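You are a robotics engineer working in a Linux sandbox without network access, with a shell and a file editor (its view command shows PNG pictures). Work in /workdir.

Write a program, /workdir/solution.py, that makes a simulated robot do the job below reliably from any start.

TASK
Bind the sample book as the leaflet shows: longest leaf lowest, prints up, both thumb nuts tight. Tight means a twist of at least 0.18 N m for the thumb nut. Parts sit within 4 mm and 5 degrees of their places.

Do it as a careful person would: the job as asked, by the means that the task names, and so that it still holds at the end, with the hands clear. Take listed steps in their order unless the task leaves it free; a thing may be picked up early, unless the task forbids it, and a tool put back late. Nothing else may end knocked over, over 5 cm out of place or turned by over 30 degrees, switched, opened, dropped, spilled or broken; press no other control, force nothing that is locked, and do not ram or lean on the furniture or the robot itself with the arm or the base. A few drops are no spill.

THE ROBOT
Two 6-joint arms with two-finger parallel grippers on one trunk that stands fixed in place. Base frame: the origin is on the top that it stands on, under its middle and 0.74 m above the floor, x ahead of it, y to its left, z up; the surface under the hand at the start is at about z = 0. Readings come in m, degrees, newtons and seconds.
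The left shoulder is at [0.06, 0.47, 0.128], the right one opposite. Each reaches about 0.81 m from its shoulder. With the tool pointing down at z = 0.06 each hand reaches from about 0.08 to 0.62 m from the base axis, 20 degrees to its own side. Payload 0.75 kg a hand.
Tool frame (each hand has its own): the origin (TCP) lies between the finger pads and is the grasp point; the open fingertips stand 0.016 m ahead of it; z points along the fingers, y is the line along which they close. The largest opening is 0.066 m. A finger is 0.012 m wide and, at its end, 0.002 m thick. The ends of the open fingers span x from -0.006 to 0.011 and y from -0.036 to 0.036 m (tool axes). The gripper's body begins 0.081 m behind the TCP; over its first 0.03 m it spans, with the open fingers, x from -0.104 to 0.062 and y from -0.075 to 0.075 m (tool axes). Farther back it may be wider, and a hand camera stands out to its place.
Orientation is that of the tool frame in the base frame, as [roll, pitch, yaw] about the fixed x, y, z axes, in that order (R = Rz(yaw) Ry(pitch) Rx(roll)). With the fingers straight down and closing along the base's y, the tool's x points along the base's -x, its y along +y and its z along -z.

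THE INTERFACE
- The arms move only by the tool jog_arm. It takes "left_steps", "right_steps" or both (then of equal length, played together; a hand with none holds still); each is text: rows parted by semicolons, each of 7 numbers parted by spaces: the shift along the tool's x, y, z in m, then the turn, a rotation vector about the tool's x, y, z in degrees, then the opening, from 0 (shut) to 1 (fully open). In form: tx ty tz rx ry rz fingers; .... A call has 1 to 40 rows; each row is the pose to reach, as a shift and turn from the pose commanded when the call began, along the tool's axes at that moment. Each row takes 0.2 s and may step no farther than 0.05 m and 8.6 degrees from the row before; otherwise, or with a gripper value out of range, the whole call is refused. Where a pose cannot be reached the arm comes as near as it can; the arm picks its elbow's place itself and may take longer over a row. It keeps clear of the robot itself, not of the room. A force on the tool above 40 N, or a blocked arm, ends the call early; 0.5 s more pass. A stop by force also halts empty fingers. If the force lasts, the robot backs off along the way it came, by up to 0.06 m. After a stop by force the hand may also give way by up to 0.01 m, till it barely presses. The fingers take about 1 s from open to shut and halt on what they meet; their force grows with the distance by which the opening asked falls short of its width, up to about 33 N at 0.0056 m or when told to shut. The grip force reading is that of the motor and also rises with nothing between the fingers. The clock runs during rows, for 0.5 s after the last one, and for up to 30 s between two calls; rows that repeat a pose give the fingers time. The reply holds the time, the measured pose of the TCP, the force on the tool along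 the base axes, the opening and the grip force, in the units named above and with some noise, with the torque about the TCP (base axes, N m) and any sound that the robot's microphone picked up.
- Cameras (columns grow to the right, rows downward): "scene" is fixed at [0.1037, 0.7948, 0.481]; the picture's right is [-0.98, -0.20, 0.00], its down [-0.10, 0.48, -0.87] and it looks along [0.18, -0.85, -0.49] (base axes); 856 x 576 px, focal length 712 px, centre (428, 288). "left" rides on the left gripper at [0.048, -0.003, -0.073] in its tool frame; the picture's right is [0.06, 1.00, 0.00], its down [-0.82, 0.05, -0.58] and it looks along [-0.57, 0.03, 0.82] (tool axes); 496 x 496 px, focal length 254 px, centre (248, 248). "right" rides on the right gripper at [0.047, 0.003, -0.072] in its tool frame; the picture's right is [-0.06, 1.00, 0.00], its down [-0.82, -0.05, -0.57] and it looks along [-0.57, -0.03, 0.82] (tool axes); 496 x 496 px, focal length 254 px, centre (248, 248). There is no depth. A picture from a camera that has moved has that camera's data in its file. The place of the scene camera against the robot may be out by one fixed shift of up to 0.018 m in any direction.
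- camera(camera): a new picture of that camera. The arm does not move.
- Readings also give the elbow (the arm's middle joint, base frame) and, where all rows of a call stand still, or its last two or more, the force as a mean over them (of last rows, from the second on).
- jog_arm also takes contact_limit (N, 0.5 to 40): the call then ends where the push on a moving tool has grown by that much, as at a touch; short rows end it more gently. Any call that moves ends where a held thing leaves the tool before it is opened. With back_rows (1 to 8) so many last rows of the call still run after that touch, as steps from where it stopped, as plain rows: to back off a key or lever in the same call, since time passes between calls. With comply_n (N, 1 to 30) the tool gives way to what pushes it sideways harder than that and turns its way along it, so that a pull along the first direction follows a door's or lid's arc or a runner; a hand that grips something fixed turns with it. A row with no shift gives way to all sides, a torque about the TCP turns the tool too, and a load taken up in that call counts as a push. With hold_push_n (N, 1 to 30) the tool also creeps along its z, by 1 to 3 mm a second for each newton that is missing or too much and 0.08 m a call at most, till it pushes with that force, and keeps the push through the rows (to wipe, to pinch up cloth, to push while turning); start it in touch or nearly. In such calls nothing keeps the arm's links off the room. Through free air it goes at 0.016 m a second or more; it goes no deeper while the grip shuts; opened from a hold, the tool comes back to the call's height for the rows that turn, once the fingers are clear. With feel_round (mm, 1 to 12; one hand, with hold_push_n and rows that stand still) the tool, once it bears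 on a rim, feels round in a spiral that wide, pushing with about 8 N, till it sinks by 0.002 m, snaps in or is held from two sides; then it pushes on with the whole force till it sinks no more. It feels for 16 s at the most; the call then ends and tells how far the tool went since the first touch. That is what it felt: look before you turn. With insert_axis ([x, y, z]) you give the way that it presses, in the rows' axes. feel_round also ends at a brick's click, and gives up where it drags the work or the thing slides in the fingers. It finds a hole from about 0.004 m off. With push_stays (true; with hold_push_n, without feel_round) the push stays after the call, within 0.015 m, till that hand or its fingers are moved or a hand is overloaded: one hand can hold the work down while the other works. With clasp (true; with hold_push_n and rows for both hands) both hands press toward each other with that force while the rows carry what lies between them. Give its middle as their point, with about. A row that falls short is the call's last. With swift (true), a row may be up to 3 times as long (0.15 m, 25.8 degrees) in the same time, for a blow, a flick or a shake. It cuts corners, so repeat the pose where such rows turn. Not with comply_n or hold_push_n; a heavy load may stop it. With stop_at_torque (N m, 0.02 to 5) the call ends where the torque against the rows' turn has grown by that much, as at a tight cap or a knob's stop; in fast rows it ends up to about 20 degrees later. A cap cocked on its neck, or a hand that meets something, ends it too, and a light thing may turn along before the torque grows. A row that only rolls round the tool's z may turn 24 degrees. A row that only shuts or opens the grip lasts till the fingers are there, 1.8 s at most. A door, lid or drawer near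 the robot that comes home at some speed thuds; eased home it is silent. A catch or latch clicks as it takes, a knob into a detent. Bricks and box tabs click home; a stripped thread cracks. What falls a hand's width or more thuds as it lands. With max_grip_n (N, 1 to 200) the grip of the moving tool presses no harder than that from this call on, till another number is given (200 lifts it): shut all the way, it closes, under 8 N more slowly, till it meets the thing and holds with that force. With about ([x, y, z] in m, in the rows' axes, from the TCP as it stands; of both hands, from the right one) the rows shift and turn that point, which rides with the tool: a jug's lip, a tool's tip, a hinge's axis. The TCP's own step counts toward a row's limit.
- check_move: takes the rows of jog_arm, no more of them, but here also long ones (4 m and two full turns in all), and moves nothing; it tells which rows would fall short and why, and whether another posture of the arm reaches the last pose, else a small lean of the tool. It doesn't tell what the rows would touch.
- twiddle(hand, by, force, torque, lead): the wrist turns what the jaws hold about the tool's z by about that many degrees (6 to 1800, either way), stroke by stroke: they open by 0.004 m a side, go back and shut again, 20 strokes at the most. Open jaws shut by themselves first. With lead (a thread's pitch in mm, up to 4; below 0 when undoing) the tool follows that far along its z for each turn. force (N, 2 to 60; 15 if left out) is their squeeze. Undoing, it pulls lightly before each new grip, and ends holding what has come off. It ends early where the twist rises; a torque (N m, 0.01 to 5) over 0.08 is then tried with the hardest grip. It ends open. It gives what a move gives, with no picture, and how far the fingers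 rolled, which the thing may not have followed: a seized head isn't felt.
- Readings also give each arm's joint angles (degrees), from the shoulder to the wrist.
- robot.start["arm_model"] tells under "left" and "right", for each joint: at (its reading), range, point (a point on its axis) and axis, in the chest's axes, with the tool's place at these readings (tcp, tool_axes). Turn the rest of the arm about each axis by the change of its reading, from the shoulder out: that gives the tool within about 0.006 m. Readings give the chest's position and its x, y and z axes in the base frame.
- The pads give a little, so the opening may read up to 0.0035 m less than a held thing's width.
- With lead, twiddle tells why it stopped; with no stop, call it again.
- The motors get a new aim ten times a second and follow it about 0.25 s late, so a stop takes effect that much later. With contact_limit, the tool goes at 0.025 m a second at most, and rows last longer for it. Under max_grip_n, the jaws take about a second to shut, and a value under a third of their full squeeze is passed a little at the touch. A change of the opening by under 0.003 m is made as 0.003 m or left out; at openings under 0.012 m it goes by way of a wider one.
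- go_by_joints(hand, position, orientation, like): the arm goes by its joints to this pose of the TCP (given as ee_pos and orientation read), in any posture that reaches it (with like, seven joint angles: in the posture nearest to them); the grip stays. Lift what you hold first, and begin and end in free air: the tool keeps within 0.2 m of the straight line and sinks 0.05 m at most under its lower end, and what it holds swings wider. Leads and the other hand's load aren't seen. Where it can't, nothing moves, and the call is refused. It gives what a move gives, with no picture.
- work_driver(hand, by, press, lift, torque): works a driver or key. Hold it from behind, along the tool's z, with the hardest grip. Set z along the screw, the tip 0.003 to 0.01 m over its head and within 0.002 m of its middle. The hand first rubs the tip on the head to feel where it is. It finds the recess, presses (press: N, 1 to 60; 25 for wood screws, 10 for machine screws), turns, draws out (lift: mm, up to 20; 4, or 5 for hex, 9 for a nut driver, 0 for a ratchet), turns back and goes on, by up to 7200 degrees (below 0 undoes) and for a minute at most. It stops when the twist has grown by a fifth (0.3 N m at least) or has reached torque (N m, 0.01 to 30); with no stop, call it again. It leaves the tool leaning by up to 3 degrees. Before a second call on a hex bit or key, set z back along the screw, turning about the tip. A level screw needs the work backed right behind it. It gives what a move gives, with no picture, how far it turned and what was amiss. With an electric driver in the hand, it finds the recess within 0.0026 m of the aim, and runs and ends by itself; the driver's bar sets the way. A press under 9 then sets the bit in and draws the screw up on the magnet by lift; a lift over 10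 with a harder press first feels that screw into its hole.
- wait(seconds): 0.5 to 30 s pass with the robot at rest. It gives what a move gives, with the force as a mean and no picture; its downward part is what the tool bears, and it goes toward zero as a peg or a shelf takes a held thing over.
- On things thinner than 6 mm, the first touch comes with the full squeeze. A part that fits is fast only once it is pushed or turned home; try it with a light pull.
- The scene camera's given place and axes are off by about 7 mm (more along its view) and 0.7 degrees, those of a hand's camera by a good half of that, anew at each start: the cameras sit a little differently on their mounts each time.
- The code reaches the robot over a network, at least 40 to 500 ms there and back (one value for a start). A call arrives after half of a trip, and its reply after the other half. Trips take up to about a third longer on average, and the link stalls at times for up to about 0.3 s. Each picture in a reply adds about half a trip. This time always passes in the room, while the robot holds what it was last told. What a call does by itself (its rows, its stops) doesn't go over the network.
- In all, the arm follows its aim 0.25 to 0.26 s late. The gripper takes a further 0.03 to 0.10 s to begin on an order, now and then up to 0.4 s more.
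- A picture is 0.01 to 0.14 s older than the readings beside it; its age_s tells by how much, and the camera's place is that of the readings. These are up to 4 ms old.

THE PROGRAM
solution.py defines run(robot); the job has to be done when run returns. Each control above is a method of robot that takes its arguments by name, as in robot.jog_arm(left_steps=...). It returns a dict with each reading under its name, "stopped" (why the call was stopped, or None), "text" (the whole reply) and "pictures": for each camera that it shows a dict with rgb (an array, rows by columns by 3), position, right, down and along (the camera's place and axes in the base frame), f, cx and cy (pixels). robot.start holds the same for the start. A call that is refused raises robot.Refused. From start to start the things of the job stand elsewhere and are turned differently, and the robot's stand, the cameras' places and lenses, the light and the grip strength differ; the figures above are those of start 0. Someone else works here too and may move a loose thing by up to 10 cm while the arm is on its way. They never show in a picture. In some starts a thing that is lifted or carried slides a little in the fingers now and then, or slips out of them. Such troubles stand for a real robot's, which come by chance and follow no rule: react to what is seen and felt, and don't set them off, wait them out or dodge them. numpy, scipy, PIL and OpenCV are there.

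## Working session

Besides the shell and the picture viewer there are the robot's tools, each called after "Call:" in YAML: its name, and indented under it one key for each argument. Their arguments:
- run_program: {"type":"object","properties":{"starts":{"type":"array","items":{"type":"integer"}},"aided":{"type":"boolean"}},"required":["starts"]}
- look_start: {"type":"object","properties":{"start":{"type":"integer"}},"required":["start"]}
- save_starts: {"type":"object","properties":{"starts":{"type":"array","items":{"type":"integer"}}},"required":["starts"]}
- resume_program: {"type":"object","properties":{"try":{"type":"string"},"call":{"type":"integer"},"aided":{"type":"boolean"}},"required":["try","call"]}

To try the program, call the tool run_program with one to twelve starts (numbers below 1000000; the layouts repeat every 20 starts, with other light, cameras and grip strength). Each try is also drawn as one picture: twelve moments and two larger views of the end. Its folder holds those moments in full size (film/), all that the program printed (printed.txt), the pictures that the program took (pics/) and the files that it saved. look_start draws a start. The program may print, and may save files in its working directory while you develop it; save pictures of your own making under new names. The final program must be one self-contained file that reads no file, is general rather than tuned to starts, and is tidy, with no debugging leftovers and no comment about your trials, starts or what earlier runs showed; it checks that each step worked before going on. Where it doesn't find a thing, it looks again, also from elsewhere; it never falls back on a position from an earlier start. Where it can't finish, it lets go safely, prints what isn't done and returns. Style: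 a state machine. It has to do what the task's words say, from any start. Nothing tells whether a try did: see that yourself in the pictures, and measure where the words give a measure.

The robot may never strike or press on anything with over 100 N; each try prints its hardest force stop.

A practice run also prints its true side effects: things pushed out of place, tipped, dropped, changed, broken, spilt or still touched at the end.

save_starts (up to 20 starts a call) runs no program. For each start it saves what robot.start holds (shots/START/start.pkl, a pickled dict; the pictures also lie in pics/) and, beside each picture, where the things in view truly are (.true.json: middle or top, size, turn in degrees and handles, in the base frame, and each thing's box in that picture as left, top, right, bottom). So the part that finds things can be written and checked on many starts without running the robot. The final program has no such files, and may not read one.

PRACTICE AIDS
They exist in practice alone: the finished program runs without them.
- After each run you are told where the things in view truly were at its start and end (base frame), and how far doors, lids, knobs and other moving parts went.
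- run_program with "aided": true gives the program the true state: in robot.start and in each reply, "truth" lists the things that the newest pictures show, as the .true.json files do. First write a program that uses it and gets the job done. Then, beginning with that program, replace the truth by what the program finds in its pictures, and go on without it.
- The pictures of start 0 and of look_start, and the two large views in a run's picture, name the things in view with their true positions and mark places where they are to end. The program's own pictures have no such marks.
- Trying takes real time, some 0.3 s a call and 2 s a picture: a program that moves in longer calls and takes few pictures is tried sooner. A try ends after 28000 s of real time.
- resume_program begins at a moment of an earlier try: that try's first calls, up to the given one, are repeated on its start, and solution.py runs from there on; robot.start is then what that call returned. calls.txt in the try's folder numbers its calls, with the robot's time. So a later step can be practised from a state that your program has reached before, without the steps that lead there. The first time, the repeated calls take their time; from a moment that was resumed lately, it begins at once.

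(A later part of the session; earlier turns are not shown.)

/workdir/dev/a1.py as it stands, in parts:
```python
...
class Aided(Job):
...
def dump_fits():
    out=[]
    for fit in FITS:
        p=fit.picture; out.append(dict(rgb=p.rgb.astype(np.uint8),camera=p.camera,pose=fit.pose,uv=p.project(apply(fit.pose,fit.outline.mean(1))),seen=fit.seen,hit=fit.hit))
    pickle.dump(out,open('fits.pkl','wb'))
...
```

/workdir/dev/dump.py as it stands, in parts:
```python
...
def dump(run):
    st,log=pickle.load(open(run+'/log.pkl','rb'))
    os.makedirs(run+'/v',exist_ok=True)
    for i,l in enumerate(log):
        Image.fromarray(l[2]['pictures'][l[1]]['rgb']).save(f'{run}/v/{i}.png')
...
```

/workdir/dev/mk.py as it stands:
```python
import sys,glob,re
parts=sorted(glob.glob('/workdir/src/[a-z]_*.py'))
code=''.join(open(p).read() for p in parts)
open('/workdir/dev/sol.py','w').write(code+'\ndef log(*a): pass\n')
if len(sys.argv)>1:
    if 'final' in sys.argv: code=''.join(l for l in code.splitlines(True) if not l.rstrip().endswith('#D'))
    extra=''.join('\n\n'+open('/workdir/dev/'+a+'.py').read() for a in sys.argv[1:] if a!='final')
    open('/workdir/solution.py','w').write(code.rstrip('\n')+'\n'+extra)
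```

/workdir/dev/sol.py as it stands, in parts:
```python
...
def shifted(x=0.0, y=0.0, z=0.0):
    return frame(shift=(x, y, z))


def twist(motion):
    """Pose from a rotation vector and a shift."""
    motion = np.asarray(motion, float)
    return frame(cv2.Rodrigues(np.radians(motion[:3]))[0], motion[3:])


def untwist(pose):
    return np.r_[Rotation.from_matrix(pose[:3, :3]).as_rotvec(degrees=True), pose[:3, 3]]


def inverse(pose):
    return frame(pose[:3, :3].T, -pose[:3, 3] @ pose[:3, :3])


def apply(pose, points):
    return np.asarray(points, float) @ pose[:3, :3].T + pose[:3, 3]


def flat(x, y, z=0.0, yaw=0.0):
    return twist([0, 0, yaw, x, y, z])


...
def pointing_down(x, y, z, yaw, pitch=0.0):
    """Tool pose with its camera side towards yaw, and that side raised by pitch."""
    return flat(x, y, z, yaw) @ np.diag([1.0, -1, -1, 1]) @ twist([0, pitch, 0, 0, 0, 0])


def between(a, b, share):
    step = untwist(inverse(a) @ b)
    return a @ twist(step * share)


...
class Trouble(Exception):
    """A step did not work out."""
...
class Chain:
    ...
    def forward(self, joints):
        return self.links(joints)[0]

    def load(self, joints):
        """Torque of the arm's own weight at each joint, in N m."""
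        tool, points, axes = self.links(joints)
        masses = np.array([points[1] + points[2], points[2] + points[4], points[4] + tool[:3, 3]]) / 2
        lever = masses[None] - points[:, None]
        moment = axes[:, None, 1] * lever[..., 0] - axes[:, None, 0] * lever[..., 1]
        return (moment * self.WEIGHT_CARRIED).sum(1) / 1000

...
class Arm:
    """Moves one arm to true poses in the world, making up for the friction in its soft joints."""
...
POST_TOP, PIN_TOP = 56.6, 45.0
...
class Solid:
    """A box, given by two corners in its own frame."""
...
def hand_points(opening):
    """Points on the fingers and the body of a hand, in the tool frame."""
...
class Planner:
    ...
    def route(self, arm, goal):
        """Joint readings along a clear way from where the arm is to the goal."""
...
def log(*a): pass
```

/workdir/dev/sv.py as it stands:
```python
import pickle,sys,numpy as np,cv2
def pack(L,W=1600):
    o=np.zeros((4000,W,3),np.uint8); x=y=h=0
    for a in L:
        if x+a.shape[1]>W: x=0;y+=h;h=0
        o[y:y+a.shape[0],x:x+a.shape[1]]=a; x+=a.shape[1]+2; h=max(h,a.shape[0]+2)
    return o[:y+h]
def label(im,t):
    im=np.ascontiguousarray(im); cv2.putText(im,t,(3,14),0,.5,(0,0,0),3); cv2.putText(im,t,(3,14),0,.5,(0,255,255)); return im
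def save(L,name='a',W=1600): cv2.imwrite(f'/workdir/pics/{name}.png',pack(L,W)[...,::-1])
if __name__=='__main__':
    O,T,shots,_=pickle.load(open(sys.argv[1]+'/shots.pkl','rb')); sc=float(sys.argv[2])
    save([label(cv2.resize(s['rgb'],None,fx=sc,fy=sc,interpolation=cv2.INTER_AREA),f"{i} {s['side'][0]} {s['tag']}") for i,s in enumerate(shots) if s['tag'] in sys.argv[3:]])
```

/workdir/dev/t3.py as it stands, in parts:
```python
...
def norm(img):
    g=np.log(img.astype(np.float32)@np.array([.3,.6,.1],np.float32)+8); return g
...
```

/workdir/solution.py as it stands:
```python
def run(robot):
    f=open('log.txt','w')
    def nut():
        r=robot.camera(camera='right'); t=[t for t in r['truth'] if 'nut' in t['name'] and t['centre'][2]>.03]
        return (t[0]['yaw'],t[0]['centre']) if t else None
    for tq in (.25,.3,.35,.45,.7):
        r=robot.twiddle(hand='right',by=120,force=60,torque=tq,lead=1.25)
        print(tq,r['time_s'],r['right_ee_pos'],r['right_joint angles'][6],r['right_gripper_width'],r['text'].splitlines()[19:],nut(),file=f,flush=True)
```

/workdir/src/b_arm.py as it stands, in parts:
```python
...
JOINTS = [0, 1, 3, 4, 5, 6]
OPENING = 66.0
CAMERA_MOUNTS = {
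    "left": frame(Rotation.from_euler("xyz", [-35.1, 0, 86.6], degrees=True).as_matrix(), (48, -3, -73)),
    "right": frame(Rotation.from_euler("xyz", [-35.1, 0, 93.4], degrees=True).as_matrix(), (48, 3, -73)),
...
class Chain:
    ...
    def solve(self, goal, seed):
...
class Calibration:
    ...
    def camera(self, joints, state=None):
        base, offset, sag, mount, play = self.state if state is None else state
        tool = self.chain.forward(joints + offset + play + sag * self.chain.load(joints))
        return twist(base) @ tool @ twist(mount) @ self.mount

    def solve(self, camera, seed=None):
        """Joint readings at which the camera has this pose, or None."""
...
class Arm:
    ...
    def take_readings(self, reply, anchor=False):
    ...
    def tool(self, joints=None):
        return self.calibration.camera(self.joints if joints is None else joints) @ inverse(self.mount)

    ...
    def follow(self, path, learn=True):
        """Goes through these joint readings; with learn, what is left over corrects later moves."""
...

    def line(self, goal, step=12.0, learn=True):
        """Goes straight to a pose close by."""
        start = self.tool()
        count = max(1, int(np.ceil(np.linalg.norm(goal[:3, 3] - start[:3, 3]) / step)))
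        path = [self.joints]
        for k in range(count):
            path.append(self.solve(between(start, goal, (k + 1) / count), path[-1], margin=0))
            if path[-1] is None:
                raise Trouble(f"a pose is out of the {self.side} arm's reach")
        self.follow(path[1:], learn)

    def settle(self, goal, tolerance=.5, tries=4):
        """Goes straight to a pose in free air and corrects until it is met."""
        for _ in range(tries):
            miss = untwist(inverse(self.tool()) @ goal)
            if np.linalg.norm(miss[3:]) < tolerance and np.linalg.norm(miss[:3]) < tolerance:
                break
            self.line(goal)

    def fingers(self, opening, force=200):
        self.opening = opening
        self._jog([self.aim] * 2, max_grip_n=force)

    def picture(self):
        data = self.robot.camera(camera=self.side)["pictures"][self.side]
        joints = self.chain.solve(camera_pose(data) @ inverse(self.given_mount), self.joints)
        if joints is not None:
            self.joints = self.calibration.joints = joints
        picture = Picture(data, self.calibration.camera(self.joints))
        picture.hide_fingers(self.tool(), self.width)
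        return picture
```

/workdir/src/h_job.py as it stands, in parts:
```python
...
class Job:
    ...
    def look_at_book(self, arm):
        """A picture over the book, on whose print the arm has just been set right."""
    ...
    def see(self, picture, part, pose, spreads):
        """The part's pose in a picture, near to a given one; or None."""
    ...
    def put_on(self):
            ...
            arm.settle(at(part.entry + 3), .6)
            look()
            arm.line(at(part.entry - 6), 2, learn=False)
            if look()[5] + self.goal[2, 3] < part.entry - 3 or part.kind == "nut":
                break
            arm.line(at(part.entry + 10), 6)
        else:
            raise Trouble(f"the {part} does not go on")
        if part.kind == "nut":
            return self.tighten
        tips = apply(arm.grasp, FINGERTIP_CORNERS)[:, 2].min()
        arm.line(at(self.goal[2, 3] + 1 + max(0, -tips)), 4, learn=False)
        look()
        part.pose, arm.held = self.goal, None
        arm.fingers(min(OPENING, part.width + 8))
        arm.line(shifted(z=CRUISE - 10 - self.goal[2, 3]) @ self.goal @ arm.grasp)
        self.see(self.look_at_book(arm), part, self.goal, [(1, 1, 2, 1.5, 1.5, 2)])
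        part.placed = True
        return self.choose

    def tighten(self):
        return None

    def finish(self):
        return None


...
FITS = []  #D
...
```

```bash
cd /workdir; python3 - <<'E'
p='/workdir/src/b_arm.py'; s=open(p).read()
s=s.replace('''    def picture(self):''','''    def twiddle(self, **options):
        """Screws on what lies between the fingers. Gives how far they rolled and why they stopped."""
        reply = self.robot.twiddle(hand=self.side, lead=THREAD_PITCH, **options)
        self.take_readings(reply, anchor=True)
        self.opening = self.width
        log("   twiddle", options, reply.get("fingers rolled"), reply.get("strokes"), reply["stopped"], "w %.1f" % self.width)  #D
        return reply.get("fingers rolled", 0), reply["stopped"] or ""

    def picture(self):''')
s=s.replace("OPENING = 66.0\n","OPENING = 66.0\nTHREAD_PITCH = 1.25\n")
open(p,'w').write(s)
p='/workdir/src/h_job.py'; s=open(p).read()
s=s.replace('''        if part.kind == "nut":
            return self.tighten
''','''        if part.kind == "nut":
            return self.run_down
''')
s=s.replace('''    def tighten(self):
        return None

    def finish(self):
        return None
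''','''    def straddle_nut(self, offset):
        """Sets the open fingers round the nut on its post, and gives how far it is above its seat."""
        arm, nut = self.arm, self.part
        arm.fingers(nut.gape)
        arm.line(shifted(z=6) @ nut.pose @ self.grasp, 3, turn=12)
        pose = self.see(self.look_at_book(arm), nut, nut.pose, [(.5, .5, 1, 1, 1, 2.5)])
        if pose is None or np.linalg.norm(pose[:2, 3] - nut.seat[:2, 3]) > 2.5:
            raise Trouble("the nut is not on its post")
        nut.pose = shifted(*pose[:3, 3] - self.goal[:3, 3]) @ self.goal
        arm.settle(nut.pose @ self.grasp @ shifted(-offset), .8)
        log("  nut", pose[:3, 3] - nut.seat[:3, 3], "hand", untwist(inverse(nut.pose @ self.grasp) @ arm.tool()))  #D
        return pose[2, 3] - nut.seat[2, 3]

    def run_down(self):
        arm, nut = self.arm, self.part
        nut.pose, arm.held = shifted(z=POST_TOP - self.goal[2, 3]) @ self.goal, None
        for _ in range(6):
            rolled, why = arm.twiddle(by=800, force=12)
            nut.pose = shifted(z=-rolled / 360 * THREAD_PITCH) @ nut.pose
            gap = self.straddle_nut(1)
            if why and gap < 2:
                return self.tighten
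        raise Trouble("the nut does not run down")

    def tighten(self):
        arm, nut = self.arm, self.part
        for _ in range(4):
            self.straddle_nut(2.5)
            _, why = arm.twiddle(by=40, force=60, torque=.25)
            if "torque asked for" in why:
                break
        else:
            raise Trouble("the nut does not get tight")
        arm.fingers(nut.gape)
        arm.line(shifted(z=30) @ arm.tool())
        nut.placed = True
        return self.choose

    def finish(self):
        for arm in self.arms:
            arm.follow(self.planner.route(arm, arm.tool(arm.home)))
        return None
''')
open(p,'w').write(s)
p='/workdir/src/b_arm.py'; s=open(p).read()
s=s.replace('''    def line(self, goal, step=12.0, learn=True):
        """Goes straight to a pose close by."""
        start = self.tool()
        count = max(1, int(np.ceil(np.linalg.norm(goal[:3, 3] - start[:3, 3]) / step)))
        path = [self.joints]
        for k in range(count):
            path.append(self.solve(between(start, goal, (k + 1) / count), path[-1], margin=0))
''','''    def line(self, goal, step=12.0, learn=True):
        """Goes straight to a pose close by."""
        start = self.tool()
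        motion = untwist(inverse(start) @ goal)
        count = int(max(np.linalg.norm(motion[3:]) / step, np.linalg.norm(motion[:3]) / 7)) + 1
        end = self.solve(goal, margin=0)
        if end is not None and abs(end[5] - self.joints[5] - motion[2]) > 180:
            motion[:3] *= 1 - 360 / np.linalg.norm(motion[:3])
        path = [self.joints]
        for k in range(count):
            path.append(self.solve(start @ twist(motion * (k + 1) / count), path[-1], margin=0))
''')
open(p,'w').write(s)
p='/workdir/src/h_job.py'; s=open(p).read()
s=s.replace(", 3, turn=12)",", 3)")
open(p,'w').write(s)
E
grep -n "between" src/*.py | head; python3 - <<'E'
p='/workdir/src/b_arm.py'; s=open(p).read()
old=s[s.index("        motion = untwist(inverse(start) @ goal)\n"):s.index("            if path[-1] is None:")]
new='''        count = int(np.linalg.norm(goal[:3, 3] - start[:3, 3]) / step) + 1
        path = [self.joints]
        for k in range(count):
            path.append(self.solve(between(start, goal, (k + 1) / count), path[-1], margin=0))
'''
s=s.replace(old,new)
open(p,'w').write(s)
p='/workdir/src/h_job.py'; s=open(p).read()
s=s.replace('''        arm.line(shifted(z=6) @ nut.pose @ self.grasp, 3)
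''','''        arm.follow([arm.solve(shifted(z=6) @ nut.pose @ self.grasp, margin=0)])
''')
open(p,'w').write(s)
E
cat >> dev/a1.py <<'E'
def freeze(job,state):
    ix=lambda p:None if p is None else job.scene.parts.index(p)
    sol=lambda s:None if s is None else (s.pose,s.low,s.high)
    return dict(state=state.__name__,parts=[{k:v for k,v in vars(p).items()} for p in job.scene.parts],mast=sol(job.scene.mast),leaflet=sol(job.scene.leaflet),
      arms=[dict(K={k:v for k,v in vars(a.calibration).items() if k!='chain'},held=ix(a.held),rest={k:v for k,v in vars(a).items() if k not in('robot','chain','calibration','held')}) for a in job.arms],
      arm=None if job.arm is None else job.arms.index(job.arm),part=ix(job.part),rest={k:v for k,v in vars(job).items() if k not in('robot','scene','arms','planner','arm','part','finder')})
def thaw(job,d):
    for p,v in zip(job.scene.parts,d['parts']): vars(p).update(v)
    job.scene.mast=d['mast'] and Solid(*d['mast']); job.scene.leaflet=d['leaflet'] and Solid(*d['leaflet'])
    for a,v in zip(job.arms,d['arms']): vars(a.calibration).update(v['K']); vars(a).update(v['rest']); a.held=None if v['held'] is None else job.scene.parts[v['held']]
    job.arm=None if d['arm'] is None else job.arms[d['arm']]; job.part=None if d['part'] is None else job.scene.parts[d['part']]; vars(job).update(d['rest'])
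    return getattr(job,d['state'])
def run(robot):
    r=Rec(robot); job=Aided(r); state=job.calibrate; S=open('states.pkl','wb'); n=0
    try:
        while state:
            log('==',state.__name__,'call',r.n,'t %.0f'%r.last['time_s'],'fit',len(FITS)); pickle.dump((r.n,freeze(job,state)),S); S.flush()
            try: state=state()
            except Trouble as e:
                n+=1; log('TROUBLE',e,'widths',[a.width for a in job.arms]); arm,part=job.arm,job.part
                arm.picture(); T=list(r.truth); r.camera(camera='scene'); T+=r.truth
                log('  expected',part.pose[:3,3]+job.O,[(t['centre'],t['yaw'],t['tilt']) for t in T if part.name in t['name'].split()])
                T=[t for t in T if part.name in t['name'].split() and t['tilt']<10 and np.hypot(t['centre'][0]*1e3-job.O[0],t['centre'][1]*1e3-job.O[1]+92)>60]
                if n>4 or not T or (arm.held and arm.width>10): raise
                t=min(T,key=lambda t:np.linalg.norm(np.array(t['centre'])*1e3-job.O-part.pose[:3,3])); c=np.array(t['centre'])*1e3-job.O
                part.pose=flat(c[0],c[1],t['foot_top_z'][0]*1e3,t['yaw']+(90 if part.kind=='bar' else 0))@shifted(-(part.low[0]+part.high[0])/2)
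                arm.held=None; arm.fingers(66); arm.line(shifted(z=20)@arm.tool()); state=job.choose
    except Exception: log(traceback.format_exc()); print('exception')
    dump_fits()
E
cd dev; python3 mk.py shim a1; python3 -c "import ast;ast.parse(open('../solution.py').read())"
```

```text
src/a_head.py:69:def between(a, b, share):
src/b_arm.py:267:        """Screws on what lies between the fingers. Gives how far they rolled and why they stopped."""
src/c_vision.py:93:    """Local correlation between a picture of the board's plane and the print."""
src/c_vision.py:99:    """Refines the camera's pose on the print between the corners low and high.
src/e_scene.py:26:    """A loose part. Its origin lies in its underside, midway between its holes (x, y, radius)."""
```

Call:
run_program:
  starts: [2,3,6,7,9,12,13,16]
  aided: true

```text
start 2: the program ran to its end; ended at 1224 s after 482 calls; force stops 0; side effects: none; picture: runs/014_start2/film.png
truly, at the start (base frame, m): blue wave leaf middle [0.374, 0.221, 0.016], turned -86.0 degrees; red fern leaf middle [0.21, -0.335, 0.016], turned -90.0 degrees; green grass leaf middle [0.22, 0.225, 0.016], turned 90.0 degrees; purple vine leaf middle [0.375, -0.354, 0.016], turned -96.0 degrees; yellow lozenge leaf middle [0.295, 0.165, 0.016], turned -90.0 degrees; grey scroll leaf middle [0.291, -0.429, 0.016], turned -91.0 degrees; pink blossom leaf middle [0.292, -0.29, 0.016], turned 91.0 degrees; cream title leaf middle [0.29, 0.312, 0.016], turned -89.0 degrees; binding bar middle [0.142, -0.109, 0.005], turned 154.0 degrees; spacer collar middle [0.393, -0.129, 0.012], turned 109.0 degrees; spacer collar middle [0.471, -0.173, 0.012], turned 151.0 degrees; thumb nut middle [0.035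, 0.097, 0.007], turned 109.0 degrees; thumb nut middle [0.057, -0.068, 0.007], turned 150.0 degrees; sample book back middle [0.255, -0.07, 0.028], turned -90.0 degrees; sample book leaflet middle [0.614, -0.046, 0.133], turned -92.0 degrees
truly, at the end (base frame, m): blue wave leaf middle [0.255, -0.071, 0.015], turned -90.0 degrees; red fern leaf middle [0.255, -0.08, 0.018], turned -90.0 degrees; green grass leaf middle [0.255, -0.089, 0.021], turned -90.0 degrees; purple vine leaf middle [0.255, -0.098, 0.024], turned -91.0 degrees; yellow lozenge leaf middle [0.254, -0.107, 0.027], turned -90.0 degrees; grey scroll leaf middle [0.254, -0.116, 0.03], turned -90.0 degrees; pink blossom leaf middle [0.254, -0.125, 0.033], turned -91.0 degrees; cream title leaf middle [0.254, -0.134, 0.036], turned -91.0 degrees; binding bar middle [0.254, -0.163, 0.044], turned 89.0 degrees; spacer collar middle [0.298, -0.162, 0.026], turned -113.0 degrees; thumb nut middle [0.297, -0.163, 0.056], turned 129.0 degrees; thumb nut middle [0.211, -0.162, 0.056], turned 149.0 degrees; sample book back middle [0.255, -0.07, 0.028], turned -90.0 degrees

start 3: the simulator could not run this start; take another

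start 6: the program ran to its end; ended at 175 s after 93 calls; force stops 0; side effects: book grass is still touched; picture: runs/014_start6/film.png
truly, at the start (base frame, m): blue wave leaf middle [0.425, 0.231, 0.016], turned -89.0 degrees; red fern leaf middle [0.26, -0.335, 0.016], turned -90.0 degrees; green grass leaf middle [0.26, 0.19, 0.016], turned 90.0 degrees; purple vine leaf middle [0.43, -0.325, 0.016], turned -90.0 degrees; yellow lozenge leaf middle [0.345, 0.165, 0.016], turned -90.0 degrees; grey scroll leaf middle [0.35, -0.449, 0.016], turned -89.0 degrees; pink blossom leaf middle [0.344, -0.309, 0.016], turned 96.0 degrees; cream title leaf middle [0.345, 0.311, 0.016], turned -90.0 degrees; binding bar middle [0.45, -0.054, 0.005], turned 137.0 degrees; spacer collar middle [0.501, 0.025, 0.012], turned -174.0 degrees; spacer collar middle [0.181, 0.176, 0.012], turned -28.0 degrees; thumb nut middle [0.456, 0.055, 0.007], turned 92.0 degrees; thumb nut middle [0.479, -0.182, 0.007], turned 61.0 degrees; sample book back middle [0.305, -0.07, 0.028], turned -90.0 degrees; sample book leaflet middle [0.657, -0.085, 0.133], turned -89.0 degrees
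truly, at the end (base frame, m): blue wave leaf middle [0.305, -0.07, 0.016], turned -90.0 degrees; red fern leaf middle [0.304, -0.08, 0.019], turned -90.0 degrees; green grass leaf middle [0.259, 0.19, 0.051], turned 90.0 degrees; purple vine leaf middle [0.43, -0.325, 0.016], turned -90.0 degrees; yellow lozenge leaf middle [0.345, 0.165, 0.016], turned -90.0 degrees; grey scroll leaf middle [0.35, -0.449, 0.016], turned -89.0 degrees; pink blossom leaf middle [0.344, -0.309, 0.016], turned 96.0 degrees; cream title leaf middle [0.345, 0.311, 0.016], turned -90.0 degrees; binding bar middle [0.45, -0.054, 0.005], turned 137.0 degrees; spacer collar middle [0.501, 0.025, 0.012], turned -174.0 degrees; spacer collar middle [0.181, 0.176, 0.012], turned -28.0 degrees; thumb nut middle [0.479, -0.182, 0.007], turned 61.0 degrees; sample book back middle [0.305, -0.071, 0.028], turned -90.0 degrees
exception

start 7: the simulator could not run this start; take another

start 9: the simulator could not run this start; take another

start 12: the program ran to its end; ended at 248 s after 146 calls; force stops 0; side effects: book lozenge is still touched; picture: runs/014_start12/film.png
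truly, at the start (base frame, m): blue wave leaf middle [0.429, 0.367, 0.016], turned -93.0 degrees; red fern leaf middle [0.26, -0.185, 0.016], turned -90.0 degrees; green grass leaf middle [0.264, 0.336, 0.016], turned 88.0 degrees; purple vine leaf middle [0.428, -0.179, 0.016], turned -95.0 degrees; yellow lozenge leaf middle [0.349, 0.314, 0.016], turned -90.0 degrees; grey scroll leaf middle [0.341, -0.306, 0.016], turned -88.0 degrees; pink blossom leaf middle [0.346, -0.167, 0.016], turned 89.0 degrees; cream title leaf middle [0.349, 0.445, 0.016], turned -86.0 degrees; binding bar middle [0.502, -0.073, 0.005], turned 31.0 degrees; spacer collar middle [0.444, 0.027, 0.012], turned -30.0 degrees; spacer collar middle [0.415, 0.094, 0.012], turned 141.0 degrees; thumb nut middle [0.427, 0.173, 0.007], turned 167.0 degrees; thumb nut middle [0.187, 0.055, 0.007], turned -56.0 degrees; sample book back middle [0.305, 0.08, 0.028], turned -90.0 degrees; sample book leaflet middle [0.66, 0.113, 0.133], turned -89.0 degrees
truly, at the end (base frame, m): blue wave leaf middle [0.305, 0.079, 0.016], turned -90.0 degrees; red fern leaf middle [0.306, 0.071, 0.019], turned -90.0 degrees; green grass leaf middle [0.306, 0.061, 0.022], turned -90.0 degrees; purple vine leaf middle [0.307, 0.052, 0.025], turned -90.0 degrees; yellow lozenge leaf middle [0.307, 0.046, 0.07], turned -90.0 degrees; grey scroll leaf middle [0.341, -0.306, 0.016], turned -88.0 degrees; pink blossom leaf middle [0.346, -0.167, 0.016], turned 89.0 degrees; cream title leaf middle [0.349, 0.445, 0.016], turned -86.0 degrees; binding bar middle [0.502, -0.073, 0.005], turned 31.0 degrees; spacer collar middle [0.444, 0.027, 0.012], turned -30.0 degrees; spacer collar middle [0.415, 0.094, 0.012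], turned 141.0 degrees; thumb nut middle [0.427, 0.173, 0.007], turned 167.0 degrees; thumb nut middle [0.187, 0.055, 0.007], turned -56.0 degrees; sample book back middle [0.306, 0.079, 0.028], turned -90.0 degrees; sample book leaflet middle [0.66, 0.113, 0.133], turned -89.0 degrees
exception

start 13: the program ran to its end; ended at 499 s after 248 calls; force stops 0; side effects: book collar is still touched; picture: runs/014_start13/film.png
truly, at the start (base frame, m): blue wave leaf middle [0.375, 0.316, 0.016], turned -87.0 degrees; red fern leaf middle [0.21, -0.235, 0.016], turned -90.0 degrees; green grass leaf middle [0.216, 0.311, 0.016], turned 86.0 degrees; purple vine leaf middle [0.38, -0.251, 0.016], turned -88.0 degrees; yellow lozenge leaf middle [0.298, 0.278, 0.016], turned -91.0 degrees; grey scroll leaf middle [0.295, -0.345, 0.016], turned -90.0 degrees; pink blossom leaf middle [0.293, -0.186, 0.016], turned 90.0 degrees; cream title leaf middle [0.295, 0.411, 0.016], turned -90.0 degrees; binding bar middle [0.108, -0.072, 0.005], turned -1.0 degrees; spacer collar middle [0.435, 0.127, 0.012], turned -52.0 degrees; spacer collar middle [0.129, -0.167, 0.012], turned 54.0 degrees; thumb nut middle [0.378, 0.147, 0.007], turned -133.0 degrees; thumb nut middle [0.455, -0.271, 0.007], turned 123.0 degrees; sample book back middle [0.255, 0.03, 0.028], turned -90.0 degrees; sample book leaflet middle [0.594, -0.016, 0.133], turned -90.0 degrees
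truly, at the end (base frame, m): blue wave leaf middle [0.257, 0.029, 0.015], turned -91.0 degrees; red fern leaf middle [0.253, 0.02, 0.018], turned -89.0 degrees; green grass leaf middle [0.255, 0.011, 0.021], turned -90.0 degrees; purple vine leaf middle [0.256, 0.003, 0.024], turned -90.0 degrees; yellow lozenge leaf middle [0.256, -0.007, 0.027], turned -90.0 degrees; grey scroll leaf middle [0.254, -0.016, 0.03], turned -90.0 degrees; pink blossom leaf middle [0.254, -0.025, 0.033], turned -90.0 degrees; cream title leaf middle [0.254, -0.034, 0.036], turned -90.0 degrees; binding bar middle [0.108, -0.072, 0.005], turned -1.0 degrees; spacer collar middle [0.3, -0.058, 0.084], turned 136.0 degrees; spacer collar middle [0.129, -0.167, 0.012], turned 54.0 degrees; thumb nut middle [0.378, 0.147, 0.007], turned -133.0 degrees; sample book back middle [0.255, 0.029, 0.028], turned -90.0 degrees; sample book leaflet middle [0.594, -0.016, 0.133], turned -90.0 degrees
exception

start 16: the simulator could not run this start; take another
```

```bash
cd /workdir; free -m; nproc; ls runs | tail -9; for d in runs/014_*; do echo $d $(ls $d | tr '\n' ' '); tail -n 1 $d/log.txt | cut -c1-150; done; for s in 6 12 13; do echo; grep -B6 -A1 TROUBLE runs/014_start$s/log.txt | cut -c1-140; done
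```

```text
               total        used        free      shared  buff/cache   available
Mem:            3984         274        3805          13          57        3710
Swap:              0           0           0
2
013_start1
014_start12
014_start13
014_start16
014_start2
014_start3
014_start6
014_start7
014_start9
runs/014_start12 calls.pkl calls.txt film film.png fits.pkl log.txt pics printed.txt solution.py states.pkl

runs/014_start13 calls.pkl calls.txt film film.png fits.pkl log.txt pics printed.txt solution.py states.pkl

runs/014_start16 calls.pkl log.txt pics printed.txt solution.py states.pkl
== put_on call 203 t 339 fit 57
runs/014_start2 calls.pkl calls.txt film film.png fits.pkl log.txt pics printed.txt solution.py states.pkl
== finish call 480 t 1216 fit 133
runs/014_start3 calls.pkl log.txt pics printed.txt solution.py states.pkl
   fit grey leaf 0.84 0.97 1.00 [ 0.03  0.02 -0.17 -0.36  4.02  2.95]
runs/014_start6 calls.pkl calls.txt film film.png fits.pkl log.txt pics printed.txt solution.py states.pkl

runs/014_start7 calls.pkl log.txt pics printed.txt solution.py states.pkl
  at [ 0.17 -0.17 -0.25  0.4  -0.01  7.03] z 39.0 w 53.1
runs/014_start9 calls.pkl log.txt pics printed.txt solution.py states.pkl
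   print 2932 m 1.2 shift [-0.38  1.06 -0.1 ] [-0.01  0.02 -0.04]

   fit green leaf 0.91 0.93 1.00 [-0.11 -0.08  0.03  0.11 -0.14 -0.16]
   miss [ 0.09 -0.16 -0.58  0.14 -0.18 -0.49]
== grip call 88 t 171 fit 20
   grip width 53.0 [-0.11 -0.25 -0.43  0.77 -0.4  -1.02]
   fit green leaf 0.88 0.93 0.91 [ 0.15  0.14  0.53 -0.94  0.38  1.27]
== put_on call 91 t 174 fit 21
TROUBLE a pose is out of the left arm's reach widths [53.0, 62.1]
  expected [261.52 266.12  15.36] [([0.259, 0.19, 0.051], 90.0, 0), ([0.259, 0.19, 0.051], 90.0, 0)]

   grip width 53.1 [-0.17  0.03 -0.21  0.21 -0.76 -0.63]
   fit yellow leaf 0.74 0.79 0.90 [ 0.4  -0.1  -0.14 -0.99 -0.1   1.43]
== put_on call 142 t 242 fit 39
   print 1374 m 0.7 shift [-0.5   0.54  0.12] [-0.04  0.02 -0.01]
   fit yellow leaf 0.79 0.41 0.90 [ 0.21 -0.1   0.09 -0.02 -0.01  0.01]
   fit yellow leaf 0.78 0.34 0.90 [ 0.28 -0.08  0.07  0.01 -0.05 -0.04]
TROUBLE the yellow leaf is not in the fingers as it should be widths [53.1, 62.0]
  expected [348.36 258.39  14.16] [([0.307, 0.046, 0.07], -90.0, 1), ([0.307, 0.046, 0.07], -90.0, 1)]

   grip width 19.0 [-0.31  0.14 -0.09 -0.15 -0.68 -0.79]
   fit collar 0.95 0.95 0.65 [-0.48 -0.62  0.    0.63 -0.09  0.91]
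== put_on call 244 t 488 fit 75
   print 4218 m 4.5 shift [2.47 5.8  1.03] [-0.01 -0.04  0.54]
   fit collar 0.95 0.90 0.67 [-0.15 -0.56 -0.   -0.15 -0.02 -0.69]
  at [ 0.69 -1.    0.44  1.36  4.84 56.9 ] z 70.9 w 19.0
TROUBLE a pose is out of the left arm's reach widths [19.0, 62.199999999999996]
  expected [432.42 130.84  -1.76] [([0.3, -0.058, 0.084], 136.0, 0), ([0.129, -0.167, 0.012], 54.0, 0), ([0.3, -0.058, 0.084], 136.0, 0), ([
```

```bash
cd /workdir; sed -n '/== run_down/,/== choose/p' runs/014_start2/log.txt | grep -v print | cut -c1-140; df -h /workdir | tail -1; du -sh runs
```

```text
== run_down call 369 t 630 fit 112
   twiddle {'by': 800, 'force': 12} 524.0 8 None w 40.0
   fit nut 0.59 0.62 1.00 [ 0.01 -0.12 -0.    0.41 -0.11  0.26]
  nut [-0.41  0.11  6.04] hand [-0.5  -0.02  0.4  -1.    1.35 -1.48]
   twiddle {'by': 800, 'force': 12} 800.0 6 None w 42.1
   fit nut 0.78 0.81 1.00 [-0.01 -0.04  0.   -0.3  -0.13 -0.77]
  nut [-0.11  0.24  2.5 ] hand [ 0.09 -0.06 -0.03 -1.12 -0.43 -0.23]
   twiddle {'by': 800, 'force': 12} 640.0 5 None w 65.5
   fit nut 0.71 0.86 1.00 [ 0.02 -0.07 -0.   -0.57 -0.24  0.68]
  nut [0.45 0.48 0.95] hand [ 0.38  0.02  0.1  -1.2  -0.51  0.06]
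   twiddle {'by': 800, 'force': 12} 77.0 4 it turns too hard, or the strokes slip, at about 0.41 N m w 42.1
   fit nut 0.83 0.86 1.00 [-0.03 -0.    0.    0.19  0.34  0.16]
  nut [0.27 0.14 0.84] hand [-0.4   0.15 -0.49 -1.01  2.03 -2.34]
== tighten call 400 t 879 fit 116
   fit nut 0.80 0.81 1.00 [ 0.04 -0.07  0.   -0.1  -0.09 -0.41]
  nut [0.37 0.23 0.44] hand [ 0.02  0.04 -0.18 -2.68 -0.08  0.69]
   twiddle {'by': 40, 'force': 60, 'torque': 0.25} 9.0 2 the twist at the wrist rose to the torque asked for w 41.2
== choose call 409 t 901 fit 117
== run_down call 443 t 971 fit 128
   twiddle {'by': 800, 'force': 12} 270.0 3 the grip shut on nothing w 25.5
   fit nut 0.59 0.81 1.00 [-0.1  -0.05 -0.   -0.17 -0.34  0.18]
  nut [0.17 0.34 6.85] hand [ 0.1  -0.11 -0.06 -0.81  0.13 -0.06]
   twiddle {'by': 800, 'force': 12} 800.0 6 None w 39.3
   fit nut 0.78 0.81 1.00 [ 0.02  0.02 -0.    0.31  0.06 -0.55]
  nut [-0.13  0.28  3.52] hand [-0.21 -0.4  -0.08 -1.08 -0.28  0.15]
   twiddle {'by': 800, 'force': 12} 800.0 6 None w 63.5
   fit nut 0.71 0.76 1.00 [-0.03  0.04  0.   -0.07 -0.11  0.04]
  nut [-0.07  0.38  0.77] hand [-0.05  0.02 -0.01 -1.6  -0.03  0.44]
   twiddle {'by': 800, 'force': 12} 242.0 5 it turns too hard, or the strokes slip, at about 0.57 N m w 42.3
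   fit nut 0.78 0.71 1.00 [-0.04  0.14 -0.    0.42  0.02  0.28]
  nut [-0.48  0.37  0.21] hand [ 0.09 -0.04 -0.08 -1.35 -0.13  0.55]
== tighten call 470 t 1193 fit 132
   fit nut 0.83 0.81 1.00 [-0.05 -0.04 -0.    0.17  0.05  0.31]
  nut [-0.65  0.32  0.52] hand [ 0.17  0.02 -0.03 -1.79 -0.34  0.81]
   twiddle {'by': 40, 'force': 60, 'torque': 0.25} 7.0 2 the twist at the wrist rose to the torque asked for w 41.2
== choose call 480 t 1216 fit 133
/dev/vda        252G  3.8G   78G   5% /
2.1G	runs
```

```bash
cd /workdir; dmesg 2>/dev/null | grep -i "killed process" | tail -4 | cut -c1-160; for d in runs/010_* runs/014_*; do echo $d $(stat -c %y $d/solution.py | cut -c12-19) $(stat -c %y $d/log.txt | cut -c12-19) $(du -sm $d | cut -f1)MB $(grep -c TROUBLE $d/log.txt); done; grep -h "fit .* leaf" runs/01[04]*/log.txt | awk '{print $2,$4,$5}' | sort | awk '{n[$1]++; r[$1]+=$2; b[$1]+=$3; if(!($1 in mr)||$2<mr[$1])mr[$1]=$2; if(!($1 in mb)||$3<mb[$1])mb[$1]=$3} END{for(k in n)print k,n[k],r[k]/n[k],mr[k],b[k]/n[k],mb[k]}'; python3 - <<'E'
import pickle,glob,numpy as np,sys
sys.path.insert(0,'/workdir/dev')
from sol import *
np.set_printoptions(suppress=True,precision=1,linewidth=150)
class R: pass
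r=R(); r.start=pickle.load(open('/workdir/shots/0/start.pkl','rb'))
a=Arm(r,'right'); print(a.chain.limits.T, a.chain.points)
for d in (400,500,540,560,580,590,600):
    print(d,a.solve(pointing_down(60,-470+d,75,90,0),margin=0))
E
```

```text
runs/010_start1 03:25:29 03:41:43 222MB 0
runs/014_start12 05:33:27 05:39:59 100MB 1
runs/014_start13 05:33:43 06:17:03 168MB 1
runs/014_start16 05:33:28 05:43:13 85MB 0
runs/014_start2 05:33:42 06:47:29 270MB 1
runs/014_start3 05:33:40 06:11:48 75MB 0
runs/014_start6 05:33:43 05:38:01 67MB 1
runs/014_start7 05:33:27 06:11:48 86MB 0
runs/014_start9 05:33:27 05:50:32 83MB 2
purple 72 0.937778 0.77 0.840833 0.55
red 81 0.904568 0.72 0.767037 0.41
grey 49 0.864694 0.77 0.882449 0.66
yellow 69 0.803478 0.70 0.73029 0.34
cream 27 0.981852 0.94 0.911111 0.72
pink 37 0.96 0.87 0.853243 0.59
green 75 0.8732 0.72 0.864 0.62
blue 83 0.758795 0.65 0.768434 0.38
[[-175. -104.    2. -175. -105. -175.]
 [ 175.   70.  178.  175.  126.  175.]] [[  60.1 -469.9   79.9]
 [  60.1 -469.9  127.9]
 [ 120.7 -397.4  418.8]
 [ 245.7 -247.9  463.9]
 [ 308.2 -173.1  486.5]
 [ 306.9 -174.6  381.8]]
400 None
500 None
540 None
560 None
580 None
590 None
600 None
```

```bash
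cd /workdir; for s in 2 9; do echo; grep -B7 -A3 TROUBLE runs/014_start$s/log.txt | cut -c1-220; done;  python3 - <<'E'
import pickle,glob,numpy as np,sys
sys.path.insert(0,'/workdir/dev')
from sol import *
np.set_printoptions(suppress=True,precision=1,linewidth=150)
class R: pass
r=R(); r.start=pickle.load(open('/workdir/shots/0/start.pkl','rb'))
a=Arm(r,'right')
for d in (400,500,540,560,580,590,600):
    print(d,a.solve(pointing_down(60,-470+d,75,0,0),margin=0))
E
```

```text
   fit bar 0.91 0.82 1.00 [-0.04  0.07 -0.28  0.87 -0.43  0.67]
== choose call 317 t 516 fit 99
PLAN nut left yaw 0 tilt 30 [-220.  167.    0.] -86.00000000000001 [130.   0.   0.] -120.00000000000001
== reach call 317 t 516 fit 99
   fit nut 0.93 0.95 1.00 [-0.45  0.06  0.   -1.65  2.67  2.05]
   miss [ 1.84 -0.65 -3.23  0.87 -9.13 19.32]
   fit nut 0.80 0.95 1.00 [-0.3  -0.02  0.   -0.21  0.19  0.05]
TROUBLE the left arm was stopped (None) widths [48.099999999999994, 32.2]
  expected [37.72 99.06  2.1 ] [([0.035, 0.097, 0.007], 109.0, 0), ([0.057, -0.068, 0.007], 150.0, 0), ([0.035, 0.097, 0.007], 109.0, 0), ([0.057, -0.068, 0.007], 150.0, 0)]
== choose call 329 t 545 fit 101
PLAN nut left yaw 0 tilt 30 [-220.  167.    0.] -86.00000000000001 [130.   0.   0.] -120.00000000000001

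right mount row [ 0.08 -0.37 -0.06  3.64  2.52  0.42] fingers say [ 0.17 -0.28  0.04  3.11  2.53  3.03]
== survey call 24 t 54 fit 0
missing [] [205. -20.   0.]
== choose call 31 t 70 fit 0
PLAN blue leaf left yaw 0 tilt 14 [114. 180.  14.] -90.0 [  0. -92.  14.] -90.0
== reach call 31 t 70 fit 0
   fit blue leaf 0.83 0.38 1.00 [-0.01 -0.17 -0.24 -0.01 -0.1   1.73]
TROUBLE the blue leaf is not where it was widths [66.10000000000001, 66.10000000000001]
  expected [319. 160.  14.] [([0.319, 0.252, 0.016], -90.0, 0), ([0.319, 0.252, 0.016], -90.0, 0)]
== choose call 38 t 84 fit 1
PLAN blue leaf left yaw 0 tilt 14 [114. 180.  14.] -90.0 [  0. -92.  14.] -90.0
== reach call 38 t 84 fit 1
   fit blue leaf 0.77 0.41 1.00 [ 0.06 -0.19 -0.26  0.01 -0.1   1.92]
TROUBLE the blue leaf is not where it was widths [66.10000000000001, 66.10000000000001]
  expected [319. 160.  14.] [([0.319, 0.252, 0.016], -90.0, 0), ([0.319, 0.252, 0.016], -90.0, 0)]
== choose call 45 t 90 fit 2
PLAN blue leaf left yaw 0 tilt 14 [114. 180.  14.] -90.0 [  0. -92.  14.] -90.0
400 [ 90.   13.9 101.8  -0.1  64.3 -90. ]
500 [ 90.   32.1  72.6  -0.1  75.4 -90. ]
540 [ 90.   41.3  56.3  -0.1  82.4 -90. ]
560 [ 90.   47.1  45.5  -0.1  87.4 -90. ]
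580 [ 90.   55.6  29.3  -0.1  95.1 -90. ]
590 None
600 None
```

```bash
cd /workdir/dev; cat > k1.py <<'E'
def run(robot):
    out=[]; rng=np.random.default_rng(0)
    a=Arm(robot,'left'); b=Arm(robot,'right')
    b.follow([b.home]); a.follow([a.home]); a.follow([a.solve(pointing_down(180,220,120,-160))])
    T0=a.chain.forward(a.aim)
    while len(out)<220:
        r=rng.uniform(70,230); th=np.radians(rng.uniform(0,110))
        T=pointing_down(r*np.cos(th),r*np.sin(th),rng.choice([20,65]),rng.uniform(-180,180),rng.choice([0,0,15,30]))
        q=a.solve(T,margin=5)
        if q is None or abs(q[5]-a.aim[5])>165: continue
        P=apply(T,hand_points(48)); gap=np.hypot(*P[:,:2].T).min()
        if not 15<gap<130: continue
        row=np.r_[np.roll(untwist(inverse(T0)@T),3)/[1e3,1e3,1e3,1,1,1],.73]
        rep=robot.check_move(left_steps=' '.join('%.5f'%v for v in row))
        out.append((T,q,gap,rep['text']))
    pickle.dump(out,open('k.pkl','wb'))
E
python3 mk.py shim k1
```

```text
(no output)
```

Call:
run_program:
  starts: [2]

```text
start 2: the program ran to its end; ended at 21 s after 223 calls; force stops 0; side effects: none; picture: runs/015_start2/film.png
truly, at the start (base frame, m): blue wave leaf middle [0.374, 0.221, 0.016], turned -86.0 degrees; red fern leaf middle [0.21, -0.335, 0.016], turned -90.0 degrees; green grass leaf middle [0.22, 0.225, 0.016], turned 90.0 degrees; purple vine leaf middle [0.375, -0.354, 0.016], turned -96.0 degrees; yellow lozenge leaf middle [0.295, 0.165, 0.016], turned -90.0 degrees; grey scroll leaf middle [0.291, -0.429, 0.016], turned -91.0 degrees; pink blossom leaf middle [0.292, -0.29, 0.016], turned 91.0 degrees; cream title leaf middle [0.29, 0.312, 0.016], turned -89.0 degrees; binding bar middle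 [0.142, -0.109, 0.005], turned 154.0 degrees; spacer collar middle [0.393, -0.129, 0.012], turned 109.0 degrees; spacer collar middle [0.471, -0.173, 0.012], turned 151.0 degrees; thumb nut middle [0.035, 0.097, 0.007], turned 109.0 degrees; thumb nut middle [0.057, -0.068, 0.007], turned 150.0 degrees; sample book back middle [0.255, -0.07, 0.028], turned -90.0 degrees; sample book leaflet middle [0.614, -0.046, 0.133], turned -92.0 degrees
truly, at the end (base frame, m): blue wave leaf middle [0.374, 0.221, 0.016], turned -86.0 degrees; red fern leaf middle [0.21, -0.335, 0.016], turned -90.0 degrees; green grass leaf middle [0.22, 0.225, 0.016], turned 90.0 degrees; purple vine leaf middle [0.375, -0.354, 0.016], turned -96.0 degrees; yellow lozenge leaf middle [0.295, 0.165, 0.016], turned -90.0 degrees; grey scroll leaf middle [0.291, -0.429, 0.016], turned -91.0 degrees; pink blossom leaf middle [0.292, -0.29, 0.016], turned 91.0 degrees; cream title leaf middle [0.29, 0.312, 0.016], turned -89.0 degrees; binding bar middle [0.142, -0.109, 0.005], turned 154.0 degrees; spacer collar middle [0.393, -0.129, 0.012], turned 109.0 degrees; spacer collar middle [0.471, -0.173, 0.012], turned 151.0 degrees; thumb nut middle [0.035, 0.097, 0.007], turned 109.0 degrees; thumb nut middle [0.057, -0.068, 0.007], turned 150.0 degrees; sample book back middle [0.255, -0.07, 0.028], turned -90.0 degrees
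```

```bash
cd /workdir/dev; python3 - <<'E'
from ut import *
import re,collections
K=pickle.load(open(glob.glob('../runs/015*/k.pkl')[0],'rb'))
c=collections.defaultdict(list)
for T,q,gap,t in K: c[re.sub(r'[-\d.]+','#',t)].append((gap,t))
for k,v in c.items(): print(len(v),v[0][1][:400],np.percentile([g for g,_ in v],[0,10,50,90,100]))
E
```

```text
182 every row is in reach [ 15.54  21.93  62.76 112.43 127.27]
7 left hand would fall short: row 1 (row 1: the arm would meet the robot's body; short by 0.04 m and 24.0 degrees; no clear posture reaches the last pose from here) [15.31 15.4  16.72 23.58 24.41]
17 left hand would fall short: row 1 (row 1: joint 6 at its end (1 is at the shoulder); short by 0.104 m and 51.0 degrees; another posture of the arm reaches the last pose) [ 18.33  34.97  92.5  108.67 126.47]
4 left hand would fall short: row 1 (row 1: joint 6 at its end (1 is at the shoulder); short by 0.13 m and 92.0 degrees; no clear posture reaches the last pose from here; it does with the tool turned by [13.0, 1.0, 8.0] degrees about the base axes) [18.2  20.74 27.18 35.55 38.92]
3 left hand would fall short: row 1 (row 1: the arm would meet the robot's body; short by 0.037 m and 41.0 degrees; another posture of the arm reaches the last pose) [18.98 19.84 23.3  26.8  27.68]
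7 left hand would fall short: row 1 (row 1: the arm would meet the robot's body; short by 0.011 m and 7.0 degrees; no clear posture reaches the last pose from here; it does with the tool turned by [4.0, 14.0, 0.0] degrees about the base axes) [19.4  21.82 23.56 29.75 32.45]
```

```bash
cd /workdir/dev; cat > calls.py <<'E'
import pickle,sys,glob
f=open(glob.glob('/workdir/runs/'+sys.argv[1]+'/calls.pkl')[0],'rb'); a,b=int(sys.argv[2]),int(sys.argv[3]); i=-1
while 1:
    try: n,kw,r=pickle.load(f)
    except EOFError: break
    i+=1
    if a<=i<=b and n!='camera':
        s='left' if 'left_steps' in kw or kw.get('hand')=='left' else 'right'; st=kw.get(s+'_steps','')
        print(i,n,s[0],st.count(';')+1,[round(float(x)*(1e3 if k<3 else 1),1) for k,x in enumerate(st.split(';')[-1].split())],'t',r['time_s'],[round(x*1e3,1) for x in r[s+'_ee_pos']],[x for k,x in enumerate(r[s+'_joint angles']) if k!=2],r[s+'_ft_force'],r[s+'_gripper_width'],r[s+'_finger_force'],r['stopped'],[l for l in r['text'].splitlines() if not l.startswith(('left_','right_','chest','time','stopped'))])
E
python3 calls.py 014_start2 317 338
```

```text
318 jog_arm r 27 [6.2, -280.8, -160.1, -0.5, 1.1, 1.5, 0.5] t 523.6 [258.5, -436.8, 249.4] [9.0, -30.1, 114.0, 0.5, 95.5, 8.6] [2.4, -0.3, 0.7] 0.0322 0.0 None ["right joints allow a turn about the tool's z of: [160.0, -180.0]"]
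319 jog_arm l 40 [112.5, -318.5, 137.6, 24.8, 28.3, -148.1, 0.9] t 532.4 [146.0, 121.3, 118.3] [81.3, -11.0, 129.1, -16.2, 35.2, -115.3] [0.0, -1.0, 1.9] 0.0621 0.0 None ["left joints allow a turn about the tool's z of: [60.0, -290.0]"]
320 jog_arm l 12 [-124.3, 72.9, 31.0, -13.3, -1.5, 56.5, 0.9] t 535.6 [13.0, 95.1, 60.7] [101.0, -1.7, 133.2, -22.8, 18.9, -147.5] [-0.8, -0.8, 2.2] 0.0621 0.0 None ["left joints allow a turn about the tool's z of: [30.0, -320.0]"]
321 jog_arm l 2 [0.0, 0.0, 0.0, 0.0, 0.0, 0.0, 0.7] t 536.9 [13.1, 95.6, 59.3] [101.0, -1.5, 133.2, -22.7, 19.0, -147.6] [-0.4, 0.4, 0.2] 0.0481 0.1 None ["left joints allow a turn about the tool's z of: [30.0, -320.0]"]
323 jog_arm l 6 [-14.4, -3.6, 20.1, -0.6, -0.1, 3.0, 0.7] t 539.2 [15.0, 96.0, 36.6] [100.1, 1.8, 135.2, -27.4, 13.4, -146.5] [-0.7, -0.7, 1.2] 0.0481 0.1 None ["left joints allow a turn about the tool's z of: [30.0, -320.0]"]
325 jog_arm l 5 [-10.7, -10.5, 15.7, 0.2, -0.3, -7.2, 0.7] t 541.3 [25.2, 96.7, 17.9] [98.2, 4.7, 136.4, -34.4, 9.6, -133.3] [-0.4, -0.2, 1.8] 0.0481 0.1 None ["left joints allow a turn about the tool's z of: [40.0, -310.0]"]
328 jog_arm l 2 [0.0, 0.0, 0.0, 0.0, 0.0, 0.0, 1.0] t 543.3 [25.5, 97.2, 17.0] [98.1, 4.8, 136.4, -33.2, 9.6, -134.9] [1.2, 0.4, 0.9] 0.066 0.1 None ["left joints allow a turn about the tool's z of: [40.0, -310.0]"]
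329 jog_arm l 3 [15.5, 0.8, -19.6, 0.1, 0.7, 0.3, 1.0] t 544.6 [26.7, 100.3, 30.6] [97.8, 2.1, 135.9, -22.3, 13.0, -146.4] [1.0, 0.6, -3.0] 0.066 0.0 None ["left joints allow a turn about the tool's z of: [30.0, -320.0]"]
330 jog_arm l 3 [20.0, 2.7, -23.4, 1.0, 0.9, 3.4, 1.0] t 546.5 [27.7, 95.2, 61.9] [98.5, -2.1, 133.1, -20.2, 19.6, -151.5] [0.3, -0.2, -2.6] 0.066 0.0 None ["left joints allow a turn about the tool's z of: [20.0, -320.0]"]
331 jog_arm l 2 [0.0, 0.0, 0.0, 0.0, 0.0, 0.0, 0.7] t 547.8 [25.9, 94.9, 62.9] [98.8, -2.2, 133.1, -20.8, 19.7, -151.0] [0.0, 0.3, -2.4] 0.0481 0.0 None ["left joints allow a turn about the tool's z of: [20.0, -320.0]"]
333 jog_arm l 6 [-27.2, 1.6, 29.0, -0.8, -1.5, 0.7, 0.7] t 550.1 [23.9, 95.8, 35.2] [98.7, 2.0, 135.1, -26.0, 13.7, -145.9] [-1.1, -0.5, 1.1] 0.0481 0.1 None ["left joints allow a turn about the tool's z of: [30.0, -320.0]"]
335 jog_arm l 5 [-12.0, 1.0, 15.1, -0.7, -0.2, -0.1, 0.7] t 552.2 [23.2, 97.9, 15.1] [98.5, 5.1, 136.5, -34.8, 9.4, -137.0] [-0.8, -1.3, 2.1] 0.0478 0.0 None ["left joints allow a turn about the tool's z of: [40.0, -320.0]"]
336 jog_arm l 2 [11.9, 0.1, -6.7, -0.0, 1.5, -0.6, 0.7] t 553.4 [23.2, 98.1, 16.7] [98.3, 4.8, 136.5, -31.9, 9.5, -139.9] [0.6, -1.0, -2.2] 0.0481 0.0 None ["left joints allow a turn about the tool's z of: [40.0, -320.0]"]
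337 jog_arm l 2 [0.0, 0.0, 0.0, 0.0, 0.0, 0.0, 0.0] t 555.4 [24.7, 98.1, 17.1] [98.0, 4.7, 136.5, -31.2, 9.5, -140.7] [0.3, -1.0, 0.8] 0.0253 17.3 None ["left joints allow a turn about the tool's z of: [40.0, -320.0]"]
338 jog_arm l 4 [19.0, -2.1, -30.4, 0.6, 0.1, 0.6, 0.0] t 556.9 [26.8, 98.6, 50.5] [98.1, -1.0, 134.7, -19.9, 16.7, -152.6] [-0.2, 0.8, -3.5] 0.0253 17.5 None ["left joints allow a turn about the tool's z of: [20.0, -330.0]"]
```

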